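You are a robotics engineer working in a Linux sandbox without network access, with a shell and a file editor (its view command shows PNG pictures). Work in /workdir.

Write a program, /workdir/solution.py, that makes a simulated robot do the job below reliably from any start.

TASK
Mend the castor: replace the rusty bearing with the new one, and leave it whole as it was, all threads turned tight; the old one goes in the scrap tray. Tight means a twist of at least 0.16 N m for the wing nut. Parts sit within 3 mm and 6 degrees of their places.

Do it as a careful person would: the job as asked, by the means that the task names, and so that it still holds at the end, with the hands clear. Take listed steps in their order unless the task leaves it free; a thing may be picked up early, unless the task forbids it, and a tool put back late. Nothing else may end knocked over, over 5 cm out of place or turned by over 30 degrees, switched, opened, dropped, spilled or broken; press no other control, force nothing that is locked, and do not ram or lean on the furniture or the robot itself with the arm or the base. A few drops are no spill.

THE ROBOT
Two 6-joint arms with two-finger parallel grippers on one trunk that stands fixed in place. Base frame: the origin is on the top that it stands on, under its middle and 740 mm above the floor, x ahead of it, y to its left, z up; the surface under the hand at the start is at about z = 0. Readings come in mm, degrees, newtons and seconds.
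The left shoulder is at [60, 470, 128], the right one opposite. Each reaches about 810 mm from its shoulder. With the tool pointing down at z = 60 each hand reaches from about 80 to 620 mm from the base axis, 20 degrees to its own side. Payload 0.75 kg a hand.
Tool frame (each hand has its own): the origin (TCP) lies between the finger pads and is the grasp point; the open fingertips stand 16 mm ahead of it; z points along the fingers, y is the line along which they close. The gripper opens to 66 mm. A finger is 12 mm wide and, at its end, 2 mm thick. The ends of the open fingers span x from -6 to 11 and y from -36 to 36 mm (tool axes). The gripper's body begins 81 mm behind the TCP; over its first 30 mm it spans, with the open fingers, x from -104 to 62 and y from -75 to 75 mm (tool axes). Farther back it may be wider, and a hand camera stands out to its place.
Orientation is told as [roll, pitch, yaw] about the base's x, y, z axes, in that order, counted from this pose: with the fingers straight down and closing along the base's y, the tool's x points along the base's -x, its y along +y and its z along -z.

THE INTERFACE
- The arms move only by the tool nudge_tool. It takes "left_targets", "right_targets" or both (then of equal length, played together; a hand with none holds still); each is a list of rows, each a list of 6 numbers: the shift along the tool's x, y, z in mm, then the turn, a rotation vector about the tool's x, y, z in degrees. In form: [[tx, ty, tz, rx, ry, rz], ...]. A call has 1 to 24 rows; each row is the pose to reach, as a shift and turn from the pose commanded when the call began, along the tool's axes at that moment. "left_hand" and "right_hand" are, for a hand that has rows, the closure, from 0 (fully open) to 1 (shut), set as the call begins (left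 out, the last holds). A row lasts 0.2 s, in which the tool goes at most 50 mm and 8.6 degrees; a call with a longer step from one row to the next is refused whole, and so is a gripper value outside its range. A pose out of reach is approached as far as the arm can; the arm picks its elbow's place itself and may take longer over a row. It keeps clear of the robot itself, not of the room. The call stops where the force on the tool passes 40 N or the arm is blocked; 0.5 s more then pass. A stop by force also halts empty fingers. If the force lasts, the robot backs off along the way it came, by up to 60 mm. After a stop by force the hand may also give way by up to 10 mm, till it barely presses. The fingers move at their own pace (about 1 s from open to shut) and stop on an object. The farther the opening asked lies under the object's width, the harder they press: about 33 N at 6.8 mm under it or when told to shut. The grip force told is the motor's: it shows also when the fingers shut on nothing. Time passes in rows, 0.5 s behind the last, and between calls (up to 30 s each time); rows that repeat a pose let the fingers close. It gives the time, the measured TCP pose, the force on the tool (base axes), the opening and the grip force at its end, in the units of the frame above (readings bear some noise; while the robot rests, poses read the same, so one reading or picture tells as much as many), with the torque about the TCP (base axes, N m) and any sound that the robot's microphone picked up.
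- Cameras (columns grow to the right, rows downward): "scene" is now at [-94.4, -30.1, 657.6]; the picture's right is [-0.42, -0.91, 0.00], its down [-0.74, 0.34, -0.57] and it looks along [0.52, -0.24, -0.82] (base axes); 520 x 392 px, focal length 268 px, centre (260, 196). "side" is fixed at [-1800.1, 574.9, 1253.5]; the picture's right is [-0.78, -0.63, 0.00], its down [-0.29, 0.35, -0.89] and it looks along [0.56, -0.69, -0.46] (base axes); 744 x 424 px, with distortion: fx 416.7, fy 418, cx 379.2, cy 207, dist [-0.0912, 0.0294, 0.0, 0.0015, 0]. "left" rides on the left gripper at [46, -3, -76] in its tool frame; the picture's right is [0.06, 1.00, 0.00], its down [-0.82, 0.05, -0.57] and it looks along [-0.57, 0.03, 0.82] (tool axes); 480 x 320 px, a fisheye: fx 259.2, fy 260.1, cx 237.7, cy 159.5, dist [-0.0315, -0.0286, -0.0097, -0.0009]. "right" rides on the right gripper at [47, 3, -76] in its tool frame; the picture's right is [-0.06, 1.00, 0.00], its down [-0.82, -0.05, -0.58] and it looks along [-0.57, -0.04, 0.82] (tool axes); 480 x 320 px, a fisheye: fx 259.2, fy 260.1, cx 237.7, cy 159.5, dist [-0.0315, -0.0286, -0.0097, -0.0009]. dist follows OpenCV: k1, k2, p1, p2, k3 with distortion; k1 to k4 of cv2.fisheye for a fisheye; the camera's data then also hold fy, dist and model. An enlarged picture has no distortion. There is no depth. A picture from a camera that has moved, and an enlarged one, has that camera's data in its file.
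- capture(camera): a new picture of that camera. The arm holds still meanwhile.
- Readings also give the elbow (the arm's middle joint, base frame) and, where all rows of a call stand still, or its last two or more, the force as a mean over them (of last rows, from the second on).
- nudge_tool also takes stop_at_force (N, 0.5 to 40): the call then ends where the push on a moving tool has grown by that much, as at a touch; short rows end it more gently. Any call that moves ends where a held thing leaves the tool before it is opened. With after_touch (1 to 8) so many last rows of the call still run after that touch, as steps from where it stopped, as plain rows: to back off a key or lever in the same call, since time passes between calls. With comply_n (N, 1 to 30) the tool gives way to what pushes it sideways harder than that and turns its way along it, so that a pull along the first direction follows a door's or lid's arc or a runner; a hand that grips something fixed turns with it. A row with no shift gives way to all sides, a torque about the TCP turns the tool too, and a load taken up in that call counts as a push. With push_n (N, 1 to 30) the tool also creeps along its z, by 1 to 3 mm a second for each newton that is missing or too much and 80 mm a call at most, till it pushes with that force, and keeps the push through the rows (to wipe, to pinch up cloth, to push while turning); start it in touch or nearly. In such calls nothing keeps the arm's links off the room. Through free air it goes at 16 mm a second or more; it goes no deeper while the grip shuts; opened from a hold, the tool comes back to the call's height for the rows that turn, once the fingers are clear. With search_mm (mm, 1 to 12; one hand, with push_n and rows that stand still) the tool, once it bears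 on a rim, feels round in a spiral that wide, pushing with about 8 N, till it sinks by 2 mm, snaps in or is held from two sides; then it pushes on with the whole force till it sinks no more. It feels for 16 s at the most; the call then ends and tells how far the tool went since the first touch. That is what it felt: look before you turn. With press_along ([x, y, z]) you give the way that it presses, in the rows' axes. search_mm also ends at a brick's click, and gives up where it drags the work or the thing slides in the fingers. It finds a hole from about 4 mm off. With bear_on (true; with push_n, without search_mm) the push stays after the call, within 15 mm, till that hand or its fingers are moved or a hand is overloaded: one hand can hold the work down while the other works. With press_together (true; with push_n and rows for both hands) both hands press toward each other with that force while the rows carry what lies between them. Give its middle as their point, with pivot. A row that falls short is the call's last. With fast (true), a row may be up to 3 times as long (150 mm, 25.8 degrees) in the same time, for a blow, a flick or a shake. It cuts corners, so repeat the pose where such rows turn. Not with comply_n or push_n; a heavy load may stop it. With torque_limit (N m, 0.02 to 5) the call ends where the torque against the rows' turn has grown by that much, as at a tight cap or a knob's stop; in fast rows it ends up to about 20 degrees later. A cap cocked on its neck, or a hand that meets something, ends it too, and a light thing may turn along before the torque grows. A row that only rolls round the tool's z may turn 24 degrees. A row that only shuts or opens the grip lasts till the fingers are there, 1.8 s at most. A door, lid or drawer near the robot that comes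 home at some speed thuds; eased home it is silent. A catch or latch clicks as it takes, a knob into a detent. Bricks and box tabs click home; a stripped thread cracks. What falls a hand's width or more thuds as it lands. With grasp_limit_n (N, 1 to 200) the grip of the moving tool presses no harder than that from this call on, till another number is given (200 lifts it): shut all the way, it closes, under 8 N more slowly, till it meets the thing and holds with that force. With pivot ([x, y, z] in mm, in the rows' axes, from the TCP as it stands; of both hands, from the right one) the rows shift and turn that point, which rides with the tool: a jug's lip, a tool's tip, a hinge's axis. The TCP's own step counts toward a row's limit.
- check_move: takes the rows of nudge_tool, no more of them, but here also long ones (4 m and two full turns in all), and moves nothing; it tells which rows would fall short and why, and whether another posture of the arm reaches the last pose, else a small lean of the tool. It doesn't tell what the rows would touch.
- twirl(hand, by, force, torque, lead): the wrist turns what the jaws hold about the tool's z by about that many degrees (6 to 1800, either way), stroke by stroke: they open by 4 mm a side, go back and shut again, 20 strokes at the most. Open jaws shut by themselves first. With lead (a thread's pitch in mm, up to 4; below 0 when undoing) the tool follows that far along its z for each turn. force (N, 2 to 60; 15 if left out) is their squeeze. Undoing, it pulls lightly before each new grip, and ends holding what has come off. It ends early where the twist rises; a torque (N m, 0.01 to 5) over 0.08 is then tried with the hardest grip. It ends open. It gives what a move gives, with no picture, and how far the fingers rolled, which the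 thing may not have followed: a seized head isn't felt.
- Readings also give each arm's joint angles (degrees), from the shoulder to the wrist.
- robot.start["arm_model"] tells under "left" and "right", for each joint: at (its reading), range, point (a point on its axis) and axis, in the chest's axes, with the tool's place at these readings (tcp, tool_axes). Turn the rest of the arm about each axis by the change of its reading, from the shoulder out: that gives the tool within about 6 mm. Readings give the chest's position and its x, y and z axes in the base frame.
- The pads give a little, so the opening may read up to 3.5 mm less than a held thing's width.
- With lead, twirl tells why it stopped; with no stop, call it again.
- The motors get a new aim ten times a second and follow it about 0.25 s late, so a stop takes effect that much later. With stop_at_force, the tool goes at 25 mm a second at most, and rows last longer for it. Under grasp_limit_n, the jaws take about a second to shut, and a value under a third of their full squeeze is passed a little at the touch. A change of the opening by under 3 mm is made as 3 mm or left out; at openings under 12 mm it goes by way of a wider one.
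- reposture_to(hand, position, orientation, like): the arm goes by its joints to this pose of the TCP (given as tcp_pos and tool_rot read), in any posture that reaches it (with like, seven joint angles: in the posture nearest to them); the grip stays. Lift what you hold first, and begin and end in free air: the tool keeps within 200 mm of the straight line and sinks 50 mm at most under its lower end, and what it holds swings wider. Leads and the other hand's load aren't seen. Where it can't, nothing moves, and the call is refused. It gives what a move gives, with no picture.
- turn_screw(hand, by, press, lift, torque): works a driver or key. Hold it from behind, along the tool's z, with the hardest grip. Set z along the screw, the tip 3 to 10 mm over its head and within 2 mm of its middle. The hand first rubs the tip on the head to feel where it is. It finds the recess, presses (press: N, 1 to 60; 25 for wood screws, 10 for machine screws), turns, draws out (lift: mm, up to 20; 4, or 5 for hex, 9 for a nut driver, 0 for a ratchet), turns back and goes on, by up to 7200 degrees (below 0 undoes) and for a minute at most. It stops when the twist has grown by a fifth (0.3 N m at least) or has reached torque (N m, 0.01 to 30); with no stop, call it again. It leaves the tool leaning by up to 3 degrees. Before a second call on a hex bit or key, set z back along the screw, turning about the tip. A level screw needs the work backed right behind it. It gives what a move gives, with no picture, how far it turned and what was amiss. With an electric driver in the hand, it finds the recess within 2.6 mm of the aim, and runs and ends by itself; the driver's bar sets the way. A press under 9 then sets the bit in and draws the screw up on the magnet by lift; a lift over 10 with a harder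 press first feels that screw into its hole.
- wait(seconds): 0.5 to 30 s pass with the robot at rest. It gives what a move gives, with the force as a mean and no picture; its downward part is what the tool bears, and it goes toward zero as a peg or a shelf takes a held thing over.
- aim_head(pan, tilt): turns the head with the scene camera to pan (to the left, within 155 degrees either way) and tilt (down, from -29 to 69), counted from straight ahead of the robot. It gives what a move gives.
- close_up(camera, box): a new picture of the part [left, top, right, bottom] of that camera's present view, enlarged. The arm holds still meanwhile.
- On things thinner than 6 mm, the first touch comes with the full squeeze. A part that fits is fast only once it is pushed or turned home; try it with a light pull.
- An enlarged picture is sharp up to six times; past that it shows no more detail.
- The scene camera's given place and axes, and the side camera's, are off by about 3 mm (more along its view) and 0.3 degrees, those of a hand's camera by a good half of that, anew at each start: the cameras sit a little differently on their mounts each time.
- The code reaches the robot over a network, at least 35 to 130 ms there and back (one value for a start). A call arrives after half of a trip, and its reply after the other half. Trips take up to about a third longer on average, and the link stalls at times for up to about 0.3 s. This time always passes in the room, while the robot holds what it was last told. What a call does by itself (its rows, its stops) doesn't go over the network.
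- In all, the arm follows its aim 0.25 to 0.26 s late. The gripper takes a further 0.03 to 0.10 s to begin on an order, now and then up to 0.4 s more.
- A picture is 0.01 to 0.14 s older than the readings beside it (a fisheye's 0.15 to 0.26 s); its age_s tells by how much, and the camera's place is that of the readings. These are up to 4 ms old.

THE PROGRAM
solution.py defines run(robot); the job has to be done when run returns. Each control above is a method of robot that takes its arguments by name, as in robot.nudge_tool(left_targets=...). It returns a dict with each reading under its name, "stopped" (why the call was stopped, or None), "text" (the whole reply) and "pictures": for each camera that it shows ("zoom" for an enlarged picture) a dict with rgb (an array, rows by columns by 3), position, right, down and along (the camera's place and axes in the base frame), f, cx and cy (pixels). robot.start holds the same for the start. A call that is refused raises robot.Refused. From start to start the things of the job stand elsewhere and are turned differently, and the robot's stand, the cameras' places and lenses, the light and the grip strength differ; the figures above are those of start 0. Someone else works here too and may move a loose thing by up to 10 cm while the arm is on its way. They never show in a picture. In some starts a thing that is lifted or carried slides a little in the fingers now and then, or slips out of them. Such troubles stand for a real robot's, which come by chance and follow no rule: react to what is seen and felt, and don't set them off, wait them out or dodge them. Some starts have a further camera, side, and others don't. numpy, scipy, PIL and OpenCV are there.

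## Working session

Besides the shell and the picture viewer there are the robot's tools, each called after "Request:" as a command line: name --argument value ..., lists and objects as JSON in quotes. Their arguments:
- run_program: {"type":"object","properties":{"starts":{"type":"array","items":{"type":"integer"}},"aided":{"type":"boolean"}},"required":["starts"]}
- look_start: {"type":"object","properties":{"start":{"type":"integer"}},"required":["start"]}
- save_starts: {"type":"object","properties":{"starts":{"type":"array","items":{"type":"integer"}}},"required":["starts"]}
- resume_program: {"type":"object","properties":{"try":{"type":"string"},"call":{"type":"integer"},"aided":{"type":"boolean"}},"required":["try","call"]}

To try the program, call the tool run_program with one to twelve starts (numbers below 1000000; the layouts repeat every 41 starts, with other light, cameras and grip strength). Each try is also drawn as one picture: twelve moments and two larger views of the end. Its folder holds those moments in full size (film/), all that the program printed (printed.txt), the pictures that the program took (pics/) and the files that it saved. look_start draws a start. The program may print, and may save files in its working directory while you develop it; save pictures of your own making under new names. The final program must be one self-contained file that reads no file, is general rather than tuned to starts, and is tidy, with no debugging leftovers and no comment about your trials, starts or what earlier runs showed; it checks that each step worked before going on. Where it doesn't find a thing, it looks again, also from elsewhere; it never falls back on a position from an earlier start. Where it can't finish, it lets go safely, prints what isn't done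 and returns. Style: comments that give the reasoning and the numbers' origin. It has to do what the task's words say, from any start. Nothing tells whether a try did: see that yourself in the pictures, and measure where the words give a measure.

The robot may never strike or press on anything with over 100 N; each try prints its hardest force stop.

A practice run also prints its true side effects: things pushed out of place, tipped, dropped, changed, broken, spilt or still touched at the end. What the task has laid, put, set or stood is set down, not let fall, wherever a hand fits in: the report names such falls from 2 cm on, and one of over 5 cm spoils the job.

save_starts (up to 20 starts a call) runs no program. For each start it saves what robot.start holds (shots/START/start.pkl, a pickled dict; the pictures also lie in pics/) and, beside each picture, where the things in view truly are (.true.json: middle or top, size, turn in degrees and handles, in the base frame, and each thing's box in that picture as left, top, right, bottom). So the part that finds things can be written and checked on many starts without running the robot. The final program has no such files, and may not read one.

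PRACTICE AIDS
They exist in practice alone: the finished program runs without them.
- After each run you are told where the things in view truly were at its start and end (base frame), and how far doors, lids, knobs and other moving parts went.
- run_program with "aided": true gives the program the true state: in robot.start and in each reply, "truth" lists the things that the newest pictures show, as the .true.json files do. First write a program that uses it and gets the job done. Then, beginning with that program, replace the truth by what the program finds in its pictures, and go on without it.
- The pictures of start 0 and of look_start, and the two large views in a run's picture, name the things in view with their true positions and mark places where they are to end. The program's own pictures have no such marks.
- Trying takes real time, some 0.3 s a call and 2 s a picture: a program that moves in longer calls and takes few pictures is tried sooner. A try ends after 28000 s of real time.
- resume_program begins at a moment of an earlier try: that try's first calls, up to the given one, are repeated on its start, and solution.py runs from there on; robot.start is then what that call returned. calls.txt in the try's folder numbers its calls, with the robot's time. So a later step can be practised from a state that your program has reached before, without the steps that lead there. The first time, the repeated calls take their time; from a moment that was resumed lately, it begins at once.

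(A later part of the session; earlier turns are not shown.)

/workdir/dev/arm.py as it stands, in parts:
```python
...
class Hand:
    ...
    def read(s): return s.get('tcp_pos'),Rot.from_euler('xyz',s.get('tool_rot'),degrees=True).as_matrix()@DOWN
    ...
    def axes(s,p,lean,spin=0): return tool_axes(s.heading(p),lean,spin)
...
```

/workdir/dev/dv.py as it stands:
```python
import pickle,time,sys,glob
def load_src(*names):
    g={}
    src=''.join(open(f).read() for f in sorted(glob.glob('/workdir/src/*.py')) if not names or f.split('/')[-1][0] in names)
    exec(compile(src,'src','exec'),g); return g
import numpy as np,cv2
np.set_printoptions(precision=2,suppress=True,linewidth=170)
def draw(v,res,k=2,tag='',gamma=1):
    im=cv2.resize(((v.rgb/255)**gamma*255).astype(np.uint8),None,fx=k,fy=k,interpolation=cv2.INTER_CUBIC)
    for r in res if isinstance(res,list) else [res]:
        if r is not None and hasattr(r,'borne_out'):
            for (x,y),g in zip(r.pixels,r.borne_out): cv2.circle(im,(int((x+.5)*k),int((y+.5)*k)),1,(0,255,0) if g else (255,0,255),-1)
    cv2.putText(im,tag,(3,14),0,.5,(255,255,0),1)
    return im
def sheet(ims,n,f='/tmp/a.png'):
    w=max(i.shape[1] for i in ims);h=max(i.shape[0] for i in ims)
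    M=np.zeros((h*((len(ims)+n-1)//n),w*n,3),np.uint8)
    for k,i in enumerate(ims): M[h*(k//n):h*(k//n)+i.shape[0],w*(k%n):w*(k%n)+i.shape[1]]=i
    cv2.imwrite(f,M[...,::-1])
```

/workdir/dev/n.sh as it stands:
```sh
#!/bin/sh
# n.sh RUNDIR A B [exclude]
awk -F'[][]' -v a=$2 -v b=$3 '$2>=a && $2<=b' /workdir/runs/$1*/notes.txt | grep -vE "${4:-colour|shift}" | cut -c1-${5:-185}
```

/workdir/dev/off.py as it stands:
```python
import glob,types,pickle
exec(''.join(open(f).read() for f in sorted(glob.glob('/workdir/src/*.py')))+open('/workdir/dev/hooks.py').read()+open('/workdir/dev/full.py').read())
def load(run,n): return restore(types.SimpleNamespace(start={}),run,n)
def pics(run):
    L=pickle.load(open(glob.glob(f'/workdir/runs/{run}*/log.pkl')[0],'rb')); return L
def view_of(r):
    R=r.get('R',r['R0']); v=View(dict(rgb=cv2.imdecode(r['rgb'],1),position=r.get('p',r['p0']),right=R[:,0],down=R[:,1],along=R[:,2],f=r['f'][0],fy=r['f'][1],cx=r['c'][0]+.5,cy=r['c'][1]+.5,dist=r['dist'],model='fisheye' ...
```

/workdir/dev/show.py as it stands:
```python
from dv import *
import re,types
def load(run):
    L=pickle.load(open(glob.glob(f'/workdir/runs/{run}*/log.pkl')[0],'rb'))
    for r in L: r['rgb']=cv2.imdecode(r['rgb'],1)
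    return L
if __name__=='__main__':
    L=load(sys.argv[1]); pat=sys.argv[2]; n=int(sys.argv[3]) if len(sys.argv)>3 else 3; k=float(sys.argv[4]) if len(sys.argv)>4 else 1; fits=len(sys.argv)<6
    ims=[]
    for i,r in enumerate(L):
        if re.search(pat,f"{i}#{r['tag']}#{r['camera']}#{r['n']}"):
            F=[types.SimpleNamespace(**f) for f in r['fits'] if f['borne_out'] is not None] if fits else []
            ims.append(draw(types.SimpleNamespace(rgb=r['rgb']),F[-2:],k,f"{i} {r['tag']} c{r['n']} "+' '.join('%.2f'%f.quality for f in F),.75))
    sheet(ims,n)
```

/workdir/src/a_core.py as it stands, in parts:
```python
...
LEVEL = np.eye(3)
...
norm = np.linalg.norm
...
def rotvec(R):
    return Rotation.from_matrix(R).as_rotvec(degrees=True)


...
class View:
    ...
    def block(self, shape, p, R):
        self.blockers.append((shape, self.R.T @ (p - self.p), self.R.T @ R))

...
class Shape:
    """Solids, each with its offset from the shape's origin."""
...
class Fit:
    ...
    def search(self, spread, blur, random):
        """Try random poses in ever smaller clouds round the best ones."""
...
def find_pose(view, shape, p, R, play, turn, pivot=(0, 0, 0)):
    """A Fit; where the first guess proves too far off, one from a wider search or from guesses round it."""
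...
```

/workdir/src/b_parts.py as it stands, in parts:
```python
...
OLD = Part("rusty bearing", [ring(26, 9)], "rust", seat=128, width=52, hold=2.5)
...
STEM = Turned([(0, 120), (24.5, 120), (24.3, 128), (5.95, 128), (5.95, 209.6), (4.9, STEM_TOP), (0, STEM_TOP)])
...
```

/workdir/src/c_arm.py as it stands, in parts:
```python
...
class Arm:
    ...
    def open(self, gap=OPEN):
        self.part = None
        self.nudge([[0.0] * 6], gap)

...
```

```bash
cd /workdir; dev/n.sh 062_start91 457 469 "colour|shift" 200; echo; dev/n.sh 062_start122 325 336 "colour|shift" 200; grep -iE "castor|stem" runs/062_start91/printed.txt | head -3;  grep -B1 -A12 "^\[4[5-6]" runs/062_start91/calls.txt | head -5
```

```text
[457]   fit 83 check_load<sight dust cover q 0.92 moved [ 0.1 -0.1  0.  -0.1  0.   0. ] p [401.6  68.4 219.3] tilt 1.2 TRUE [402.0, 67.0, 224.0] 217.00 -90.00 1
[457]   fit 83 sight<poise Turned q 0.81 moved [ 0.1  0.1 -0.   0.1  0.1 -0. ] p [400.5  70.4  -0. ] tilt 0.1
[458]     l line<thread_on 7 tip [402.3  66.4 212. ] F [ 4. -4.  8.] Tz -0.06 gap 56.20 j7 -0 
[459]     l press<thread_on 2 tip [402.6  67.  208.6] F [-2.  2. 17.] Tz -0.09 gap 55.40 j7 -1 6
[460] STOP stopped in row 1 (left hand): the force on the tool changed by as much as was asked; the commanded pose now lies on the row's line, as far along as the tool got
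[460]     l relax<thread_on 1 tip [402.3  67.5 209.6] F [-7.  8. -9.] Tz -0.04 gap 55.40 j7 -1 
[461]   fit 84 check_load<sight dust cover q 0.09 moved [-0.4 -1.2  1.1  0.7  0.8  0. ] p [401.7  66.4 207.9] tilt 0.6 TRUE [402.0, 66.0, 213.0] 181.00 -107.00 41
[461]   fit 84 sight<thread_on Turned q 0.80 moved [-0.1 -0.1 -0.   0.2  0.2 -0. ] p [400.   70.4  -0. ] tilt 0.3
[462]     l press<force_along 14 tip [402.3  67.8 208.6] F [-6.  7.  0.] Tz -0.02 gap 55.40 j7 -1 4
[463]     l press<force_along 14 tip [402.4  67.9 208.6] F [ 1. -1. 16.] Tz 0.00 gap 55.40 j7 -1 10
[464]     l press<force_along 14 tip [402.6  67.9 208.6] F [-2.  1. 20.] Tz 0.08 gap 55.20 j7 -1 16
[465]     l press<put_on 6 tip [402.5  67.8 208.5] F [-6.  6. 10.] Tz 0.04 gap 55.20 j7 -1 3
[466] STOP stopped in row 1 (left hand): the force on the tool changed by as much as was asked; the commanded pose now lies on the row's line, as far along as the tool got
[466]     l relax<put_on 1 tip [402.5  67.8 208.8] F [-5.  6. -7.] Tz -0.02 gap 55.20 j7 -1 
[467]     l open<let_go 1 tip [402.3  68.3 208.7] F [-3.  4. -2.] Tz -0.08 gap 66.00 j7 -1 
[468]     l line<let_go 7 tip [402.3  68.  237.1] F [-9. 11. -6.] Tz -0.09 gap 66.00 j7 -0 
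[469]   fit 85 sight<gauge Turned q 0.72 moved [-0.  -0.1 -0.2  0.2 -0.   0. ] p [400.6  70.3  -0.2] tilt 0.2
[469] !! MISHAP the dust cover isn't on the stem gauge<let_go<put_on<advance

[325]     l line<thread_on 7 tip [302.1  20.9 214.6] F [ 2. -3.  8.] Tz 0.10 gap 50.70 j7 -3 
[326] STOP stopped in row 2 (left hand): it sank and bears again, or is held from two sides; the commanded pose is now the measured one
[326]     l press<thread_on 2 tip [304.7  18.1 208.8] F [-1. -2. -2.] Tz 0.04 gap 49.50 j7 -5 14
[327] STOP stopped in row 1 (left hand): the force on the tool changed by as much as was asked; the commanded pose now lies on the row's line, as far along as the tool got
[327]     l relax<thread_on 1 tip [304.8  18.1 208.8] F [-2.  2. -2.] Tz 0.07 gap 49.50 j7 -5 
[328]   fit 62 check_load<sight new bearing q 0.28 moved [ 1.6  2.2 -3.1  1.3  0.1  0.1] p [306.4  20.5 202. ] tilt 3.6 TRUE [301.0, 18.0, 211.0] 189.00 -112.00 29
[328]   fit 62 sight<thread_on Turned q 0.83 moved [ 1.7  1.3  0.  -0.4 -0.3  0. ] p [303.5  21.    0. ] tilt 0.4
[329]     l press<force_along 14 tip [303.4  16.7 208.8] F [-2.  1.  7.] Tz 0.01 gap 49.50 j7 -5 4
[330]     l press<force_along 14 tip [303.6  16.8 208.8] F [-2.  5. 12.] Tz -0.04 gap 49.50 j7 -5 10
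[331]     l press<force_along 14 tip [304.   16.8 208.3] F [-6. 10. 16.] Tz 0.00 gap 49.50 j7 -6 16
[332]     l press<put_on 6 tip [303.8  16.5 208.3] F [-3. 10.  8.] Tz -0.02 gap 49.50 j7 -6 3
[333] STOP stopped in row 1 (left hand): the force on the tool changed by as much as was asked; the commanded pose now lies on the row's line, as far along as the tool got
[333]     l relax<put_on 1 tip [303.8  16.6 208.4] F [-1. -0. -4.] Tz 0.03 gap 49.50 j7 -6 
[334]     l open<let_go 1 tip [303.9  17.2 208. ] F [-1.  3. -2.] Tz -0.05 gap 65.90 j7 -6 
[335]     l line<let_go 7 tip [303.9  16.5 234.6] F [ 1. -2. -5.] Tz -0.05 gap 65.90 j7 -5 
[336]   fit 63 sight<gauge Turned q 0.62 moved [-0.7 -0.1  0.6  0.3  0.1  0. ] p [300.1  21.4   0.6] tilt 0.3
[336]   fit 63 sight<gauge Turned q 0.63 moved [-1.2  1.2  1.9 -0.3  0.   0. ] p [299.8  21.3   1.9] tilt 0.3
[336]   fit 63 sight<gauge Turned q 0.65 moved [-0.2  0.3  0.3 -0.1 -0.   0. ] p [299.7  21.2   2.2] tilt 0.4
[336]   fit 63 sight<gauge Turned q 0.84 moved [ 1.9 -6.7 -5.8  2.7  0.6 -0. ] p [301.3  21.6  -5.6] tilt 2.8
[336]   fit 63 sight<gauge Turned q 0.89 moved [ 0.2 -0.4 -0.3  0.3  0.1  0. ] p [301.2  21.9  -5.9] tilt 3.0
[336] !! MISHAP the new bearing isn't on the stem gauge<let_go<put_on<advance
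Putting the dust cover on the castor: the dust cover isn't on the stem
Putting the dust cover on the castor: the dust cover isn't on the stem
Putting the dust cover on the castor: the dust cover isn't on the stem
```

```bash
cd /workdir; cat > /tmp/st.py <<'E'
import glob,re,sys
import numpy as np
for d in sorted(glob.glob('/workdir/runs/06[0-2]_*')):
    L=open(d+'/notes.txt').read().split('\n'); part=None; load=None; cast=None; out=[]
    tip=lambda l:np.array(re.search(r'tip \[(.*?)\]',l).group(1).split(),float)
    P=lambda l:np.array(re.search(r' p \[(.*?)\]',l).group(1).split(),float)
    last=None
    for i,l in enumerate(L):
        m=re.search(r'== STEP (.*?) (held|stem|lying|lost)',l)
        if m: part=m.group(1).split()[-1][:4]
        if 'line<thread_on' in l:
            t=tip(l); F=re.search(r'F \[(.*?)\]',l).group(1).split()
            nxt=[x for x in L[i+1:i+4] if 'press<thread_on' in x]
            s='%s d%.1f z%.0f'%(part,np.linalg.norm((t-last)[:2]),t[2]-last[2])
            if nxt:
                t2=tip(nxt[0]); s+=' S(%.1f,%.0f)'%(np.linalg.norm((t2-t)[:2]),t2[2]-t[2])
            out.append(s)
        if ' tip [' in l: last=tip(l)
    print(d[-8:],' | '.join(out))
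E
python /tmp/st.py
```

```text
_start10 bear d0.4 z-10 S(0.5,-5) | race d0.4 z-17 | cove d1.2 z-14 | slee d1.0 z-16 | bump d1.3 z-13 | bump d1.1 z-12 | wash d1.7 z-13 | nut d1.6 z-14
_start11 bear d0.8 z-8 S(1.3,-18) | race d0.3 z-17 | cove d1.6 z-15 | slee d0.9 z-12 S(2.9,-52) | bump d0.9 z-19 | bump d0.4 z-14 | wash d0.2 z-16 | nut d1.7 z-20
_start31 bear d1.3 z-12 S(0.6,-4) | race d1.1 z-8 S(2.1,-70) | cove d0.6 z-16 | slee d1.4 z-16 | bump d2.4 z-13 | bump d0.8 z-14 | wash d2.5 z-16 | nut d2.5 z-16
0_start4 bear d0.6 z-8 S(1.6,-6) | race d1.9 z-14 | cove d1.2 z-13 | slee d0.6 z-14 | bump d1.5 z-16 | bump d0.8 z-19 | bump d0.2 z-17 | wash d0.9 z-11 S(1.5,-23) | nut d5.2 z-13
_start11 
start109 bear d0.7 z-9 S(1.2,-14) | race d1.3 z-18 | cove d0.2 z-11 S(0.6,-62) | slee d2.3 z-23 | bump d1.8 z-11 S(3.6,-55) | bump d1.3 z-10 S(8.2,-37) | bump d3.3 z-13 | bump d1.4 z-16 | wash d1.1 z-8 S(1.1,-23) | nut d0.7 z-10 S(4.0,-12)
start119 
start122 bear d0.5 z-9 S(3.8,-6)
_start84 bear d1.8 z-10 S(0.7,-5) | bear d1.3 z-9 S(1.0,-2) | race d1.9 z-9 S(0.4,-72) | cove d0.8 z-14 | slee d0.6 z-12 | bump d1.6 z-16 | bump d0.5 z-14 | wash d1.5 z-12 | nut d0.7 z-16
_start85 bear d0.8 z-7 S(3.7,-15) | race d0.6 z-17 | cove d0.4 z-11 | slee d0.9 z-12 | bump d1.9 z-15 | bump d0.9 z-15 | wash d0.2 z-9 S(3.6,-25) | nut d1.1 z-8 S(2.6,-14)
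_start87 bear d0.7 z-10 S(2.9,-7) | race d1.4 z-16 | cove d0.3 z-11 S(2.4,-63) | slee d2.0 z-8 S(3.2,-54) | bump d0.2 z-15 | bump d1.9 z-13 | wash d4.1 z-10 S(3.7,-25)
_start88 bear d0.6 z-8 S(1.2,-4) | race d1.2 z-15 | cove d1.2 z-11 | slee d0.8 z-8 S(2.3,-54) | bump d1.9 z-13 | bump d0.4 z-18 | wash d1.6 z-10 S(1.5,-23) | nut d1.0 z-10 S(1.2,-6)
_start90 bear d1.2 z-10 S(0.7,-3) | race d1.9 z-15 | cove d0.4 z-17 | slee d0.6 z-13 | bump d1.6 z-14 | bump d0.4 z-13 | wash d0.2 z-16 | nut d0.9 z-12
_start91 bear d1.2 z-9 S(1.2,-3) | race d1.9 z-5 S(3.3,-71) | cove d2.0 z-10 S(0.7,-3)
_start99 bear d0.4 z-10 S(0.4,-16) | race d1.2 z-19 | cove d0.9 z-8 S(0.2,-65) | slee d0.4 z-16 | bump d1.7 z-18 | bump d1.0 z-12 | wash d0.6 z-14 | nut d2.7 z-15
```

```bash
cd /workdir; for r in 060_start10 060_start31 060_start4 062_start84 062_start88 062_start90 062_start91 062_start87; do echo "--- $r"; awk '/STEP new bearing held/{f=1} /STEP top race lying/{f=0} f' runs/$r/notes.txt | grep -E "thread_on [0-9]|force_along|open<|STEP|MISHAP|check_load|press<put" | grep -vE "relax|poise" | awk '/line<thread_on/{g=1} g' | sed -E 's/Tz [-0-9.]* //; s/moved \[[^]]*\] //; s/ +/ /g' | cut -c1-135 | head -14; done
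```

```text
--- 060_start10
[395] l line<thread_on 7 tip [355.4 68.9 211.1] F [ 5. -9. 8.] gap 49.60 j7 -0 
[396] l press<thread_on 2 tip [355.9 68.8 206.3] F [-6. 3. 10.] gap 49.40 j7 -2 14
[398] fit 70 check_load<sight new bearing q 0.88 p [355.3 69.9 204.4] tilt 2.0 TRUE [350.0, 70.0, 209.0] 203.00 -73.00 2
[399] l press<force_along 14 tip [355.8 69. 206.3] F [-3. 3. 2.] gap 49.40 j7 -2 4
[400] l press<force_along 14 tip [355.8 68.9 206.2] F [ 1. 1. 14.] gap 49.40 j7 -2 10
[401] l press<force_along 14 tip [356.1 68.6 205.4] F [-1. 1. 21.] gap 49.40 j7 -2 16
[402] l press<put_on 6 tip [356.1 68.6 205.4] F [-4. 6. 9.] gap 49.40 j7 -2 3
[404] l open<let_go 1 tip [356.3 69.2 205.4] F [-3. 4. -2.] gap 66.00 j7 -2 
[406] == STEP new bearing stem -> on the castor t 653 cpu 27
[410] l open<press_home 1 tip [355. 69.8 220.4] F [-8. 11. -7.] gap 33.00 j7 1 
[411] l press<force_along 14 tip [356.2 67.8 213.2] F [ 8. -8. 14.] gap 33.00 j7 1 8
[412] l press<force_along 14 tip [356.2 67.7 212.9] F [ 4. -6. 21.] gap 33.00 j7 1 14
[413] l press<force_along 14 tip [356.2 67.6 197.1] F [ 5. -6. 24.] gap 33.00 j7 0 20
[414] l press<force_along 14 tip [356.2 67.3 179.6] F [ 4. -5. 23.] gap 33.00 j7 0 20
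--- 060_start31
[355] l line<thread_on 7 tip [346.7 67.9 210.4] F [ 0. -2. 11.] gap 50.80 j7 2 
[356] l press<thread_on 2 tip [347. 67.4 206.3] F [-2. 4. 10.] gap 50.80 j7 1 14
[358] fit 64 check_load<sight new bearing q 0.82 p [346.5 68.4 204.7] tilt 0.5 TRUE [351.0, 70.0, 208.0] 203.00 101.00 1
[359] l press<force_along 14 tip [347.2 68.5 206.4] F [-3. 3. 3.] gap 50.80 j7 1 4
[360] l press<force_along 14 tip [347. 68.3 206.4] F [-3. 3. 12.] gap 50.80 j7 1 10
[361] l press<force_along 14 tip [347.1 68.3 206.4] F [-4. 4. 20.] gap 50.80 j7 1 16
[362] l press<put_on 6 tip [347.3 68.5 206.3] F [-4. 7. 9.] gap 50.80 j7 1 3
[364] l open<let_go 1 tip [346.9 68.4 206.2] F [-2. 2. 0.] gap 65.70 j7 1 
[366] == STEP new bearing stem -> on the castor t 603 cpu 23
[372] l open<press_home 1 tip [350. 66.4 216.5] F [ 11. -15. 7.] gap 32.70 j7 0 
[373] l press<force_along 14 tip [349.7 66.6 215.6] F [ 8. -10. 11.] gap 33.00 j7 0 8
[374] l press<force_along 14 tip [349.5 66.9 215.8] F [ 5. -5. 19.] gap 33.00 j7 1 14
[375] l press<force_along 14 tip [349.2 67. 194.9] F [ 3. -4. 19.] gap 33.00 j7 1 20
[376] l press<force_along 14 tip [349. 67. 173.6] F [ 3. -4. 20.] gap 33.00 j7 2 20
--- 060_start4
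[376] l line<thread_on 6 tip [397.5 68.8 211. ] F [ 11. -11. 10.] gap 50.40 j7 -1 
[377] l press<thread_on 2 tip [398.6 67.7 204.6] F [ 1. -2. -0.] gap 49.80 j7 -1 14
[379] fit 67 check_load<sight new bearing q 0.86 p [399. 67. 204.] tilt 3.8 TRUE [401.0, 70.0, 209.0] 203.00 85.00 4
[380] l press<force_along 14 tip [398.4 67.5 204.5] F [-3. 5. 4.] gap 49.80 j7 -1 4
[381] l press<force_along 14 tip [398.5 67.3 204.3] F [-2. 3. 12.] gap 49.80 j7 -1 10
[382] l press<force_along 14 tip [398.7 67.1 203.9] F [-1. 2. 20.] gap 49.80 j7 -1 16
[383] l press<put_on 6 tip [398.7 67. 204. ] F [-6. 6. 10.] gap 49.80 j7 -1 3
[385] l open<let_go 1 tip [398.6 67.8 203.8] F [-3. 3. -2.] gap 65.70 j7 -1 
[387] == STEP new bearing stem -> on the castor t 625 cpu 26
[393] l open<press_home 1 tip [399.5 63. 226.8] F [-0. 0. 1.] gap 32.70 j7 -0 
[394] l press<force_along 14 tip [400.7 61.7 215.3] F [ 8. -10. 15.] gap 32.70 j7 -0 8
[395] l press<force_along 14 tip [400.8 61.6 215.3] F [ 8. -9. 16.] gap 32.70 j7 -0 8
[396] l press<force_along 14 tip [400.9 61.5 215. ] F [ 5. -7. 21.] gap 32.70 j7 -0 14
[397] l press<force_along 14 tip [401.3 60.9 212.6] F [ 6. -7. 29.] gap 32.70 j7 -0 20
--- 062_start84
[365] l line<thread_on 7 tip [355.6 69. 211.5] F [ 2. -2. 9.] gap 50.20 j7 1 
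[366] l press<thread_on 2 tip [355.3 69.6 206.6] F [-4. 3. 11.] gap 49.80 j7 3 14
[368] fit 63 check_load<sight new bearing q 0.25 p [356.1 69.9 206.1] tilt 4.3 TRUE [350.0, 70.0, 209.0] 196.00 146.00 13
[368] fit 63 check_load<sight new bearing q 0.94 p [353.7 71.8 204.2] tilt 12.9 TRUE [350.0, 70.0, 209.0] 196.00 146.00 13
[368] fit 63 check_load<sight new bearing q 0.94 p [353.7 71.9 204.2] tilt 12.9 TRUE [350.0, 70.0, 209.0] 196.00 146.00 13
[370] l press<force_along 6 tip [355.2 69.1 207.2] F [ 1. 0. -24.] gap 49.40 j7 3 14
[371] l press<force_along 6 tip [355. 69.6 239.6] F [-0. -0. -6.] gap 49.40 j7 3 20
[375] fit 64 check_load<sight new bearing q 0.94 p [355. 69.6 218.5] tilt 2.8 TRUE [350.0, 69.0, 222.0] 216.00 142.00 3
[376] l line<thread_on 6 tip [355.3 70.4 212.2] F [-2. 2. 7.] gap 49.40 j7 -0 
[377] l press<thread_on 2 tip [355.3 69.4 210.2] F [ 1. -0. -0.] gap 49.40 j7 -1 14
[379] fit 65 check_load<sight new bearing q 0.93 p [354.7 70.4 207.2] tilt 2.9 TRUE [350.0, 70.0, 211.0] 205.00 142.00 3
[380] l press<force_along 14 tip [355.7 68.8 210.2] F [-2. 2. 8.] gap 49.40 j7 -1 4
[381] l press<force_along 14 tip [355.8 68.9 210.1] F [-6. 7. 14.] gap 49.40 j7 -1 10
[382] l press<force_along 14 tip [355.9 68.7 209.4] F [-10. 10. 20.] gap 49.40 j7 -2 16
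--- 062_start88
[290] l line<thread_on 6 tip [352.3 69.4 212.7] F [ 6. -8. 8.] gap 51.00 j7 2 
[291] l press<thread_on 2 tip [351.3 68.8 208.2] F [ 10. -14. 14.] gap 50.80 j7 4 14
[293] fit 56 check_load<sight new bearing q 0.88 p [351.1 69.5 205.6] tilt 1.7 TRUE [350.0, 71.0, 209.0] 203.00 102.00 2
[294] l press<force_along 14 tip [350.4 71.2 208.5] F [-1. -0. 7.] gap 50.80 j7 4 4
[295] l press<force_along 14 tip [350.4 71. 208.4] F [-1. 0. 15.] gap 50.80 j7 4 10
[296] l press<force_along 14 tip [351.3 70.2 207.5] F [-2. 3. 21.] gap 50.80 j7 4 16
[297] l press<put_on 6 tip [351.3 70.3 207.3] F [-3. 4. 9.] gap 50.80 j7 4 3
[299] l open<let_go 1 tip [350.9 70.5 207.3] F [-0. 1. 0.] gap 66.00 j7 4 
[301] == STEP new bearing stem -> on the castor t 498 cpu 24
[309] l open<press_home 1 tip [352.5 70.3 224.7] F [ 4. -5. 0.] gap 33.00 j7 1 
[310] l press<force_along 14 tip [353.7 68.9 213. ] F [ 7. -10. 13.] gap 33.00 j7 1 8
[311] l press<force_along 14 tip [353.7 69. 213. ] F [ 7. -8. 14.] gap 33.00 j7 1 8
[312] l press<force_along 14 tip [353.8 69.2 212.7] F [ 5. -7. 21.] gap 33.00 j7 2 14
[313] l press<force_along 14 tip [353.5 69.2 191.9] F [ 5. -6. 22.] gap 33.00 j7 2 20
--- 062_start90
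[342] l line<thread_on 6 tip [344. 72.6 212.1] F [ 7. -9. 7.] gap 49.60 j7 -2 
[343] l press<thread_on 2 tip [344.7 72.6 208.9] F [-0. 1. -2.] gap 49.60 j7 -2 14
[345] fit 65 check_load<sight new bearing q 0.83 p [344.7 72.4 206. ] tilt 3.3 TRUE [350.0, 69.0, 211.0] 204.00 -165.00 3
[346] l press<force_along 14 tip [345. 72.6 208.8] F [ 2. -5. 9.] gap 49.60 j7 -2 4
[347] l press<force_along 14 tip [345.1 72.6 208.8] F [ 0. -0. 14.] gap 49.60 j7 -2 10
[348] l press<force_along 14 tip [345. 72.7 208.5] F [-3. 4. 20.] gap 49.60 j7 -3 16
[349] l press<put_on 6 tip [344.9 72.7 208.5] F [-5. 6. 8.] gap 49.60 j7 -3 3
[351] l open<let_go 1 tip [343.9 73.8 208.1] F [-6. 7. -5.] gap 65.90 j7 -3 
[353] == STEP new bearing stem -> on the castor t 563 cpu 26
[358] l open<press_home 1 tip [345.8 72.1 224.5] F [-5. 9. -3.] gap 32.90 j7 -0 
[359] l press<force_along 14 tip [346.9 70. 217.9] F [ 8. -10. 14.] gap 32.90 j7 -0 8
[360] l press<force_along 14 tip [346.7 70.2 217.3] F [ 5. -6. 19.] gap 32.90 j7 -0 14
[361] l press<force_along 14 tip [346.2 70.4 200. ] F [ 4. -6. 22.] gap 32.90 j7 -1 20
[362] l press<force_along 14 tip [346.1 70.3 181.2] F [ 4. -6. 22.] gap 32.90 j7 -1 20
--- 062_start91
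[345] l line<thread_on 6 tip [400.4 69.9 211.5] F [ 10. -13. 7.] gap 49.40 j7 -0 
[346] l press<thread_on 2 tip [401.5 69.5 208.5] F [ 1. -1. -0.] gap 49.40 j7 -1 14
[348] fit 64 check_load<sight new bearing q 0.90 p [401.6 69. 206.2] tilt 3.9 TRUE [400.0, 69.0, 211.0] 204.00 144.00 4
[349] l press<force_along 14 tip [400.9 69.7 208.4] F [-3. 4. 4.] gap 49.40 j7 -1 4
[350] l press<force_along 14 tip [400.9 69.8 208.3] F [-2. 2. 12.] gap 49.40 j7 -1 10
[351] l press<force_along 14 tip [400.9 69.8 207.9] F [-2. 1. 21.] gap 49.40 j7 -1 16
[352] l press<put_on 6 tip [400.9 69.7 207.9] F [-6. 6. 9.] gap 49.40 j7 -1 3
[354] l open<let_go 1 tip [400.6 70.1 207.8] F [-2. 3. -2.] gap 66.00 j7 -1 
[356] == STEP new bearing stem -> on the castor t 582 cpu 26
[364] l open<press_home 1 tip [405. 64.9 225.2] F [-0. 0. -0.] gap 33.00 j7 -0 
[365] l press<force_along 14 tip [405.6 64.2 216.6] F [ 8. -10. 14.] gap 33.00 j7 -0 8
[366] l press<force_along 14 tip [405.6 64.2 216.6] F [ 8. -9. 13.] gap 33.00 j7 -0 8
[367] l press<force_along 14 tip [405.8 63.1 214.4] F [ 7. -8. 19.] gap 33.00 j7 -0 14
[368] l press<force_along 14 tip [406.1 63.2 213.5] F [ 7. -7. 27.] gap 33.00 j7 -1 20
--- 062_start87
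[318] r line<thread_on 7 tip [300. -25.7 212.1] F [ 6. 12. 6.] gap 50.80 j7 -2 
[319] r press<thread_on 2 tip [301.4 -23.2 205.4] F [1. 2. 2.] gap 49.60 j7 -3 14
[321] fit 59 check_load<sight new bearing q 0.87 p [300.1 -25.6 205.1] tilt 3.3 TRUE [300.0, -29.0, 209.0] 203.00 168.00 3
[322] r press<force_along 14 tip [301.5 -23.5 205.3] F [-0. -1. 7.] gap 49.60 j7 -3 4
[323] r press<force_along 14 tip [301.6 -23.4 205.3] F [-1. -1. 13.] gap 49.60 j7 -3 10
[324] r press<force_along 14 tip [301.8 -23.4 205.1] F [-1. -2. 21.] gap 49.60 j7 -3 16
[325] r press<put_on 6 tip [301.7 -23.3 205.1] F [-1. -2. 14.] gap 49.60 j7 -3 3
[327] r open<let_go 1 tip [300.8 -25.1 204.4] F [-4. -8. -5.] gap 65.80 j7 -3 
[329] == STEP new bearing stem -> on the castor t 552 cpu 30
[334] r open<press_home 1 tip [299.5 -26.1 222. ] F [-2. -3. -1.] gap 32.80 j7 -0 
[335] r press<force_along 14 tip [299.6 -25. 214. ] F [ 6. 12. 15.] gap 32.80 j7 -0 8
[336] r press<force_along 14 tip [299.4 -25.4 213.4] F [ 5. 8. 22.] gap 32.80 j7 -0 14
[337] r press<force_along 14 tip [299.1 -25.1 188.9] F [ 4. 6. 21.] gap 32.80 j7 -1 20
[338] r press<force_along 14 tip [299. -25.3 166.4] F [ 4. 6. 21.] gap 32.80 j7 -1 20
```

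```bash
cd /workdir; grep -E "STEP|MISHAP" runs/062_start119/notes.txt | grep -A14 "rusty bearing stem" | head -24 | cut -c1-150; dev/n.sh 062_start119 276 328 "colour|shift|trim<" 200 | sed -E 's/Tz [-0-9.]* //; s/ +/ /g'
```

```text
[273] == STEP rusty bearing stem -> in the scrap tray t 426 cpu 30
[295] !! MISHAP the rusty bearing has left the fingers press<force_along<draw_off<advance
[298] == STEP rusty bearing lost -> in the scrap tray t 473 cpu 30
[299] == STEP rusty bearing stem -> in the scrap tray t 473 cpu 32
[308] !! MISHAP the castor doesn't look as it should sight<grip_on_stem<advance<persist
[310] == STEP rusty bearing stem -> in the scrap tray t 494 cpu 36
[326] !! MISHAP the fingers are 46 mm apart on the rusty bearing take<grip_on_stem<advance<persist
[329] == STEP rusty bearing stem -> in the scrap tray t 522 cpu 41
[337] !! MISHAP the castor doesn't look as it should sight<grip_on_stem<advance<persist
[339] == STEP rusty bearing stem -> in the scrap tray t 540 cpu 46
[359] !! MISHAP the rusty bearing has left the fingers press<force_along<draw_off<advance
[362] == STEP rusty bearing lost -> in the scrap tray t 583 cpu 50
[364] == STEP rusty bearing stem -> in the scrap tray t 584 cpu 52
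[372] !! MISHAP the castor doesn't look as it should sight<grip_on_stem<advance<persist
[374] == STEP rusty bearing stem -> in the scrap tray t 603 cpu 57
[381] !! MISHAP the castor doesn't look as it should sight<grip_on_stem<advance<persist
[383] == STEP rusty bearing stem -> in the scrap tray t 619 cpu 61
[390] !! MISHAP the castor doesn't look as it should sight<grip_on_stem<advance<persist
[392] == STEP rusty bearing stem -> in the scrap tray t 634 cpu 65
[399] !! MISHAP the castor doesn't look as it should sight<grip_on_stem<advance<persist
[401] == STEP rusty bearing stem -> in the scrap tray t 650 cpu 70
[415] !! MISHAP the fingers are 47 mm apart on the rusty bearing take<grip_on_stem<advance<persist
[418] == STEP rusty bearing stem -> in the scrap tray t 674 cpu 72
[425] !! MISHAP the castor doesn't look as it should sight<grip_on_stem<advance<persist
[277] fit 53 sight<gauge Turned q 0.87 moved [ 1.6 -1.6 0.2 -0.1 0.1 -0. ] p [352.7 66.2 0.2] tilt 0.1
[277] fit 53 gauge<grip_on_stem rusty bearing q 0.91 moved [ 0.7 -0.7 -0.7 -0. -0. 0. ] p [352.1 67.3 127.3] tilt 0.1 TRUE [350.0, 70.0, 133.0] 128.00 -90.00 0
[277] fit 53 sight<gauge Turned q 0.83 moved [-0.1 0.1 -0.1 0. 0.1 0. ] p [351.2 68.1 -0.1] tilt 0.1
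[278] l line<move_on_stem 5 tip [352.1 68.2 211. ] F [ 2. -1. 4.] gap 65.70 j7 21 
[279] l line<move_on_stem 5 tip [352.1 68.1 177.9] F [ 2. -1. 4.] gap 65.70 j7 41 
[280] l line<move_on_stem 5 tip [351.2 68.4 144.4] F [-1. 3. 2.] gap 65.70 j7 60 
[281] l line<reach 6 tip [359.3 66.1 141.2] F [ 6. -12. 2.] gap 65.70 j7 73 
[283] fit 54 sight<grip_on_stem Turned q 0.52 moved [ 0.3 -1.3 1.1 -0.1 -0.9 0. ] p [354.1 66.4 1.2] tilt 0.9
[283] fit 54 sight<grip_on_stem Turned q 0.67 moved [-1.4 -1.5 4.1 -0.3 -0.6 -0. ] p [351.7 65.5 4.2] tilt 0.7
[283] fit 54 sight<grip_on_stem Turned q 0.65 moved [-0.1 -0. 0.3 -0.2 -0.3 -0. ] p [352.4 65. 4.4] tilt 1.0
[287] l line<reach 5 tip [359.7 64.8 119.2] F [ 0. -3. 3.] gap 65.70 j7 76 
[289] l take<grip_on_stem 1 tip [360.5 66.5 117.3] F [ 1. -6. 4.] gap 47.70 j7 76 
[290] l line<draw_off 4 tip [360. 66.9 118.2] F [ 3. 2. -24.] gap 47.70 j7 76 
[291] l press<force_along 14 tip [359.8 66.9 118.4] F [ 3. 2. -22.] gap 47.70 j7 75 14
[292] l press<force_along 14 tip [359.2 67.3 121.1] F [ 5. -4. -28.] gap 48.20 j7 74 20
[293] l press<force_along 14 tip [358.8 67.9 129.1] F [ 8. -6. -31.] gap 48.30 j7 73 26
[294] l press<force_along 14 tip [359.1 68.5 138.3] F [ 8. -7. -32.] gap 48.30 j7 71 26
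[295] STOP stopped in row 14 (left hand): the held thing left the tool; the commanded pose is now the measured one
[295] !! MISHAP the rusty bearing has left the fingers press<force_along<draw_off<advance
[295] l press<force_along 14 tip [360.4 67.7 186. ] F [ 4. -7. 4.] gap 10.90 j7 70 26
[296] l open<withdraw 1 tip [359.6 69.8 185.2] F [ 2. -5. 2.] gap 65.70 j7 70 
[297] l roll<withdraw 3 tip [361. 73.5 185.2] F [ 0. 1. -1.] gap 65.70 j7 17 
[298] l line<withdraw 7 tip [350.5 68.6 241.5] F [-9. 11. -8.] gap 65.70 j7 1 
[298] == STEP rusty bearing lost -> in the scrap tray t 473 cpu 30
[299] fit 55 sight<gauge Turned q 0.74 moved [-3.4 2.6 -0.6 -1.5 -0.1 0. ] p [348.1 66.4 -0.6] tilt 1.5
[299] fit 55 gauge<find_again rusty bearing q 0.51 moved [ 0.4 0.1 0.6 -0. -0. -0. ] p [351.8 68. 128.6] tilt 0.1 TRUE [350.0, 71.0, 159.0] 150.00 -93.00 6
[299] fit 55 gauge<find_again rusty bearing q 0.57 moved [ 0.3 -0.2 0.2 -0.5 -2.2 -0. ] p [351.9 67.7 128.2] tilt 2.3 TRUE [350.0, 71.0, 159.0] 150.00 -93.00 6
[299] fit 55 gauge<find_again rusty bearing q 0.57 moved [ 0.3 -0.2 0.2 -0.5 -2.2 -0. ] p [351.9 67.7 128.2] tilt 2.3 TRUE [350.0, 71.0, 159.0] 150.00 -93.00 6
[299] fit 55 gauge<find_again rusty bearing q 0.60 moved [ 1.3 -0.7 1.3 -8. -3.2 -0. ] p [353. 66.6 133.3] tilt 8.6 TRUE [350.0, 71.0, 159.0] 150.00 -93.00 6
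[299] fit 55 gauge<find_again rusty bearing q 0.53 moved [ 0.3 -0.1 1.6 -3.4 -3.6 0. ] p [352. 67.6 137.6] tilt 5.0 TRUE [350.0, 71.0, 159.0] 150.00 -93.00 6
[299] fit 55 gauge<find_again rusty bearing q 0.64 moved [ 0.1 0.1 1.3 -8.1 -5.6 -0. ] p [352. 67.4 141.4] tilt 9.8 TRUE [350.0, 71.0, 159.0] 150.00 -93.00 6
[299] fit 55 gauge<find_again rusty bearing q 0.71 moved [-0.3 0.3 2.4 -2.4 5.2 0. ] p [350.7 68.1 146.4] tilt 5.7 TRUE [350.0, 71.0, 159.0] 150.00 -93.00 6
[299] fit 55 gauge<find_again rusty bearing q 0.96 moved [-0.6 0.9 2.5 -2.6 4.9 0. ] p [350.4 68.7 150.5] tilt 5.6 TRUE [350.0, 71.0, 159.0] 150.00 -93.00 6
[299] fit 55 gauge<find_again rusty bearing q 0.96 moved [-0.7 1. -0.9 -2.5 5.3 -0. ] p [350.3 68.8 151.1] tilt 5.9 TRUE [350.0, 71.0, 159.0] 150.00 -93.00 6
[299] fit 55 gauge<find_again rusty bearing q 0.97 moved [-0.8 1.1 -4.5 -2.3 5.7 -0. ] p [350.2 68.9 151.6] tilt 6.2 TRUE [350.0, 71.0, 159.0] 150.00 -93.00 6
[299] fit 55 gauge<find_again rusty bearing q 0.50 moved [-1.2 1.7 -1.7 -2.1 0.3 -0. ] p [350.2 69.5 158.3] tilt 2.1 TRUE [350.0, 71.0, 159.0] 150.00 -93.00 6
[299] == STEP rusty bearing stem -> in the scrap tray t 473 cpu 32
[302] fit 56 sight<gauge Turned q 0.78 moved [ 1.9 1.4 -0.3 0.1 -0.8 -0. ] p [355.6 69.6 -0.3] tilt 0.8
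[302] fit 56 gauge<grip_on_stem rusty bearing q 0.94 moved [-0.5 0.8 -1.5 -1.9 5.6 -0. ] p [350.5 68.6 150.1] tilt 5.9 TRUE [350.0, 71.0, 159.0] 150.00 -93.00 6
[303] l line<move_on_stem 5 tip [350.6 69. 223.1] F [ 1. -1. 4.] gap 65.70 j7 21 
[304] l line<move_on_stem 5 tip [350.3 69.5 199. ] F [ 2. -0. 4.] gap 65.70 j7 41 
[305] l line<move_on_stem 5 tip [348.9 70.4 170.9] F [-6. 12. -4.] gap 65.70 j7 60 
[306] l line<reach 6 tip [358.3 66.9 163.8] F [ 6. -12. 1.] gap 65.70 j7 74 
[308] fit 57 sight<grip_on_stem Turned q 0.39 moved [ 1.7 -5.9 1.2 1.1 -0.2 0. ] p [353.8 65. 1.2] tilt 1.1
[308] fit 57 sight<grip_on_stem Turned q 0.51 moved [ 1. 0.2 -0.2 0.1 0.1 0. ] p [358.2 64.3 1.9] tilt 1.0
[308] fit 57 sight<grip_on_stem Turned q 0.51 moved [ 1.1 0.3 -0.1 0.3 0.2 0. ] p [358.4 64.2 1.9] tilt 0.9
[308] fit 57 sight<grip_on_stem Turned q 0.52 moved [ 4.6 -0.2 0.7 0.1 -0.2 -0. ] p [360.4 64.7 2. ] tilt 1.4
[308] !! MISHAP the castor doesn't look as it should sight<grip_on_stem<advance<persist
[309] l roll<withdraw 3 tip [355.3 66.1 170.5] F [ 0. -7. -2.] gap 65.80 j7 20 
[310] l line<withdraw 8 tip [354.8 73.3 242.8] F [-8. 10. -8.] gap 65.70 j7 2 
[310] == STEP rusty bearing stem -> in the scrap tray t 494 cpu 36
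[313] fit 58 sight<gauge Turned q 0.82 moved [ 0. -0.4 -0.3 -0. -0. -0. ] p [351.5 67.5 -0.3] tilt 0.0
[313] fit 58 gauge<grip_on_stem rusty bearing q 0.92 moved [-0.4 1. 0.3 0.9 5.2 0. ] p [350.6 69. 150.4] tilt 5.3 TRUE [350.0, 71.0, 159.0] 152.00 -100.00 4
[314] l line<move_on_stem 5 tip [352.3 67.1 222.4] F [ 1. -1. 4.] gap 65.70 j7 21 
[315] l line<move_on_stem 5 tip [352.2 67.5 197.3] F [ 1. -1. 4.] gap 65.70 j7 41 
[316] l line<move_on_stem 5 tip [351.9 69. 170.7] F [-6. 12. -4.] gap 65.70 j7 60 
[317] l line<reach 5 tip [359.4 68.1 165.8] F [ 7. -12. 2.] gap 65.70 j7 74 
[319] fit 59 sight<grip_on_stem Turned q 0.29 moved [ 2.8 -5.8 0.3 0.7 -0. 0. ] p [354.3 64. 0.3] tilt 0.7
[319] fit 59 sight<grip_on_stem Turned q 0.56 moved [ 6.9 -5.8 2. 1.2 1. 0. ] p [355.6 65.5 2.1] tilt 1.6
[319] fit 59 sight<grip_on_stem Turned q 0.55 moved [ 0. -0. -0. -0. 0.1 0. ] p [355.4 65.3 2.1] tilt 1.6
[319] fit 59 sight<grip_on_stem Turned q 0.51 moved [ 4.1 -3.1 0.2 1. 0.6 0. ] p [356.5 64.9 2.1] tilt 1.2
[319] fit 59 sight<grip_on_stem Turned q 0.54 moved [ 0.2 0. -0. 0.1 0.3 0. ] p [355.8 65.3 2.1] tilt 1.5
[319] fit 59 sight<grip_on_stem Turned q 0.52 moved [6.4 0.1 1.9 1. 0.6 0. ] p [356.4 64.7 2. ] tilt 1.2
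[319] fit 59 sight<grip_on_stem Turned q 0.54 moved [0.1 0. 0.1 0.2 0.3 0. ] p [355.6 65.2 2.1] tilt 1.5
[319] fit 59 sight<grip_on_stem Turned q 0.52 moved [ 3.4 4.2 -0.2 1. 0.7 -0. ] p [356.2 64.8 2.1] tilt 1.2
[319] fit 59 sight<grip_on_stem Turned q 0.54 moved [ 0.2 0. -0. 0.1 0.3 0. ] p [355.6 65.3 2.1] tilt 1.5
[319] fit 59 sight<grip_on_stem Turned q 0.51 moved [ 4.2 -0.1 0.2 0.2 -0.1 0. ] p [358.1 65.3 2.2] tilt 1.2
[320] l line<reach 3 tip [356.1 68.3 167.9] F [-5. 11. -3.] gap 65.70 j7 71 
[322] l line<reach 5 tip [359. 69.6 142.3] F [ 1. -1. 4.] gap 65.70 j7 73 
[326] l take<grip_on_stem 1 tip [357.7 68.3 137.9] F [-2. 3. -0.] gap 46.10 j7 73 
[326] !! MISHAP the fingers are 46 mm apart on the rusty bearing take<grip_on_stem<advance<persist
[327] l open<withdraw 1 tip [357.8 69.9 138.3] F [-5. 8. -2.] gap 65.90 j7 73 
[328] l roll<withdraw 3 tip [358.2 64.4 141.9] F [-1. 0. -2.] gap 65.90 j7 21 
```

```bash
cd /workdir/dev; python show.py 062_start119 '^(54|57)#' 2 1.6
```

```text
(no output)
```

View /tmp/a.png

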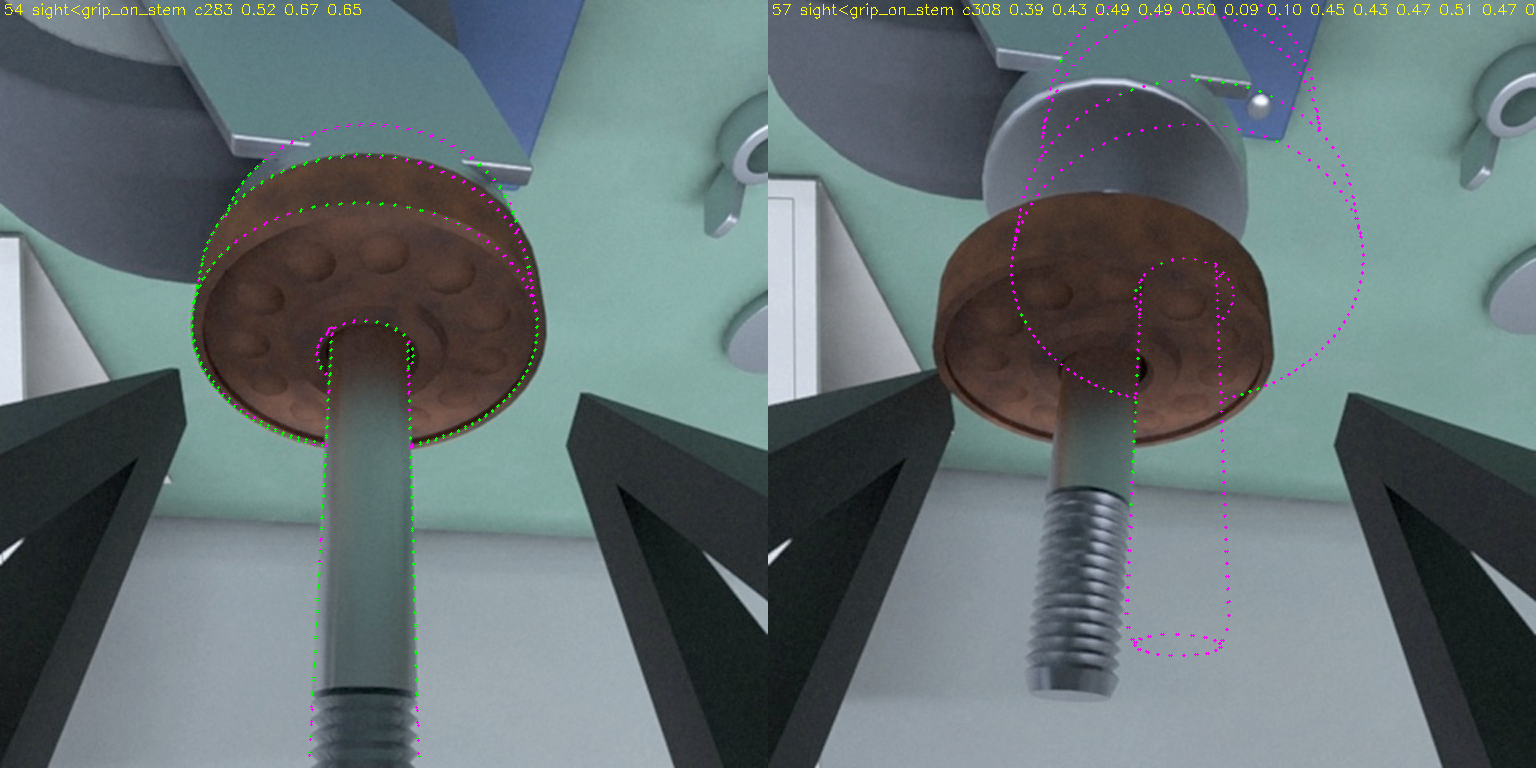

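```bash
cd /workdir; cat > /tmp/t1.py <<'E'
exec(open('/workdir/dev/off.py').read())
import os
for d in sorted(glob.glob('/workdir/runs/06[0-2]_*')):
    run=os.path.basename(d); L=pics(run); last=None
    for r in L:
        for f in r['fits']:
            if f['name']=='rusty bearing' and r['tag'].startswith('gauge<grip_on_stem') and (last is None or last[0]!=r['i'] or f['quality']>last[1]['quality']): last=(r['i'],f)
        if r['tag'].startswith('sight<grip_on_stem') and last and last[0]==r['i']-1:
            f0=r['fits'][0]; v=view_of(r); v.p,v.R=f0['vp'],f0['vR']; castor=f0['p0']; g=last[1]
            best=max(r['fits'],key=lambda f:f['quality'])
            place=g['p'].copy(); axes=g['R']
            if place[2]<130: place[2]=128; axes=LEVEL
            # fingers
            st=r['st']; side=r['camera']
            v.block(Shape([STEM]),castor,LEVEL)
            t=time.time(); fit=find_pose(v,OLD.shape,place,axes,3,[1,1,0],OLD.middle)
            old=best['p']+best['R']@(place-castor)-place
            print(run[4:],r['i'],'z%.0f'%place[2],'old q%.2f'%best['quality'],old,'| ring q%.2f'%fit.quality,fit.p-place,rotvec(fit.R@axes.T)[:2],'%.1fs'%(time.time()-t))
E
python /tmp/t1.py
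```

```text
start10 51 z128 old q0.73 [ 0.3 -0.3 -3.2] | ring q0.94 [ 0.6 -0.2 -3.6] [-0.1 -0.1] 0.1s
start11 55 z128 old q0.80 [ 1.1 -0.6 -1.2] | ring q0.94 [ 1.2 -0.6 -1.3] [-0.6 -0.4] 0.1s
start31 52 z128 old q0.75 [-1.5 -5.5  5.6] | ring q0.87 [-1.9 -5.6  6.6] [-0.5 -0.2] 0.1s
start4 55 z128 old q0.72 [ 1.4  2.  -1.5] | ring q0.83 [ 1.5  2.1 -1.6] [0.9 0.4] 0.1s
start109 50 z128 old q0.79 [-0.4 -2.4  5.1] | ring q0.90 [-0.4 -2.3  5.2] [-1.3 -1.1] 0.1s
start119 54 z128 old q0.67 [-1.  -1.7  4.2] | ring q0.92 [-2.7 -1.1  6.2] [-0.3 -0.1] 0.1s
start119 57 z150 old q0.52 [ 6.7 -6.1  2. ] | ring q0.78 [ 2.  -6.3  6.6] [-0.6  0.3] 0.1s
start119 59 z150 old q0.56 [ 6.8 -5.6  2.1] | ring q0.81 [ 2.  -6.   6.6] [-0.1  0.4] 0.1s
start119 61 z151 old q0.50 [ 2.3 -5.5  2.2] | ring q0.79 [ 1.8 -6.   7. ] [-0.4  0.8] 0.1s
start119 63 z152 old q0.55 [ 7.1 -3.7  2.8] | ring q0.82 [ 2.8 -4.6  5.9] [ 0.2 -0.1] 0.1s
start119 66 z154 old q0.49 [ 3.6 -5.8  1.3] | ring q0.79 [ 2.4 -6.2  5.9] [-1.9  0.5] 0.1s
start119 68 z154 old q0.51 [ 3.8 -4.9  1.6] | ring q0.77 [ 2.7 -5.3  5.7] [-1.3  0.5] 0.1s
start119 70 z155 old q0.46 [ 3.6 -4.8  2. ] | ring q0.76 [ 2.7 -5.1  5.6] [-0.5  0.5] 0.1s
start119 72 z154 old q0.50 [ 6.8 -5.4  2. ] | ring q0.78 [ 2.5 -5.7  6. ] [-0.3  0.3] 0.1s
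start119 74 z155 old q0.57 [ 7.1 -5.1  0.6] | ring q0.86 [ 2.  -5.5  5.7] [ 0.2 -0. ] 0.1s
start119 76 z155 old q0.52 [ 1.8 -4.6  1.5] | ring q0.82 [ 1.6 -5.1  5. ] [-0.1  0.3] 0.1s
start119 78 z154 old q0.53 [ 1.3 -5.9  2.7] | ring q0.80 [ 1.4 -6.2  6.6] [-0.1  0.2] 0.1s
start119 80 z154 old q0.61 [ 5.5 -5.4  2.4] | ring q0.82 [ 1.6 -5.9  6.3] [ 0.1 -0. ] 0.1s
start119 82 z154 old q0.58 [ 6.3 -5.3  0.1] | ring q0.85 [ 1.4 -5.6  5.2] [0.1 0.3] 0.1s
start122 49 z128 old q0.79 [ 0.1  3.5 -5.7] | ring q0.89 [ 0.2  3.5 -5.9] [1.  0.5] 0.1s
start84 50 z128 old q0.83 [-0.6  1.1 -0.4] | ring q0.96 [-0.6  1.1 -0.4] [0.5 0.4] 0.1s
start85 49 z128 old q0.72 [ 1.3 -4.5  5.1] | ring q0.87 [ 0.4 -4.1  6.1] [-0.4 -0.6] 0.1s
start87 52 z128 old q0.77 [-0.1 -2.1 -4.8] | ring q0.95 [-0.2 -2.1 -4.7] [ 0.8 -0.5] 0.1s
start88 48 z128 old q0.77 [-2.1 -3.6  1.7] | ring q0.87 [-2.2 -3.6  1.8] [0.4 0.8] 0.1s
start90 50 z128 old q0.75 [ 2.2  0.8 -1.9] | ring q0.86 [ 2.5  0.8 -2.2] [-1.  -0.8] 0.1s
start91 51 z128 old q0.74 [-0.1  1.2 -3.4] | ring q0.95 [-0.1  1.2 -3.4] [0.1 0.3] 0.1s
start99 57 z128 old q0.81 [-1.1  1.6  1.8] | ring q0.90 [-1.2  1.7  1.9] [-0.5  0.1] 0.1s
```

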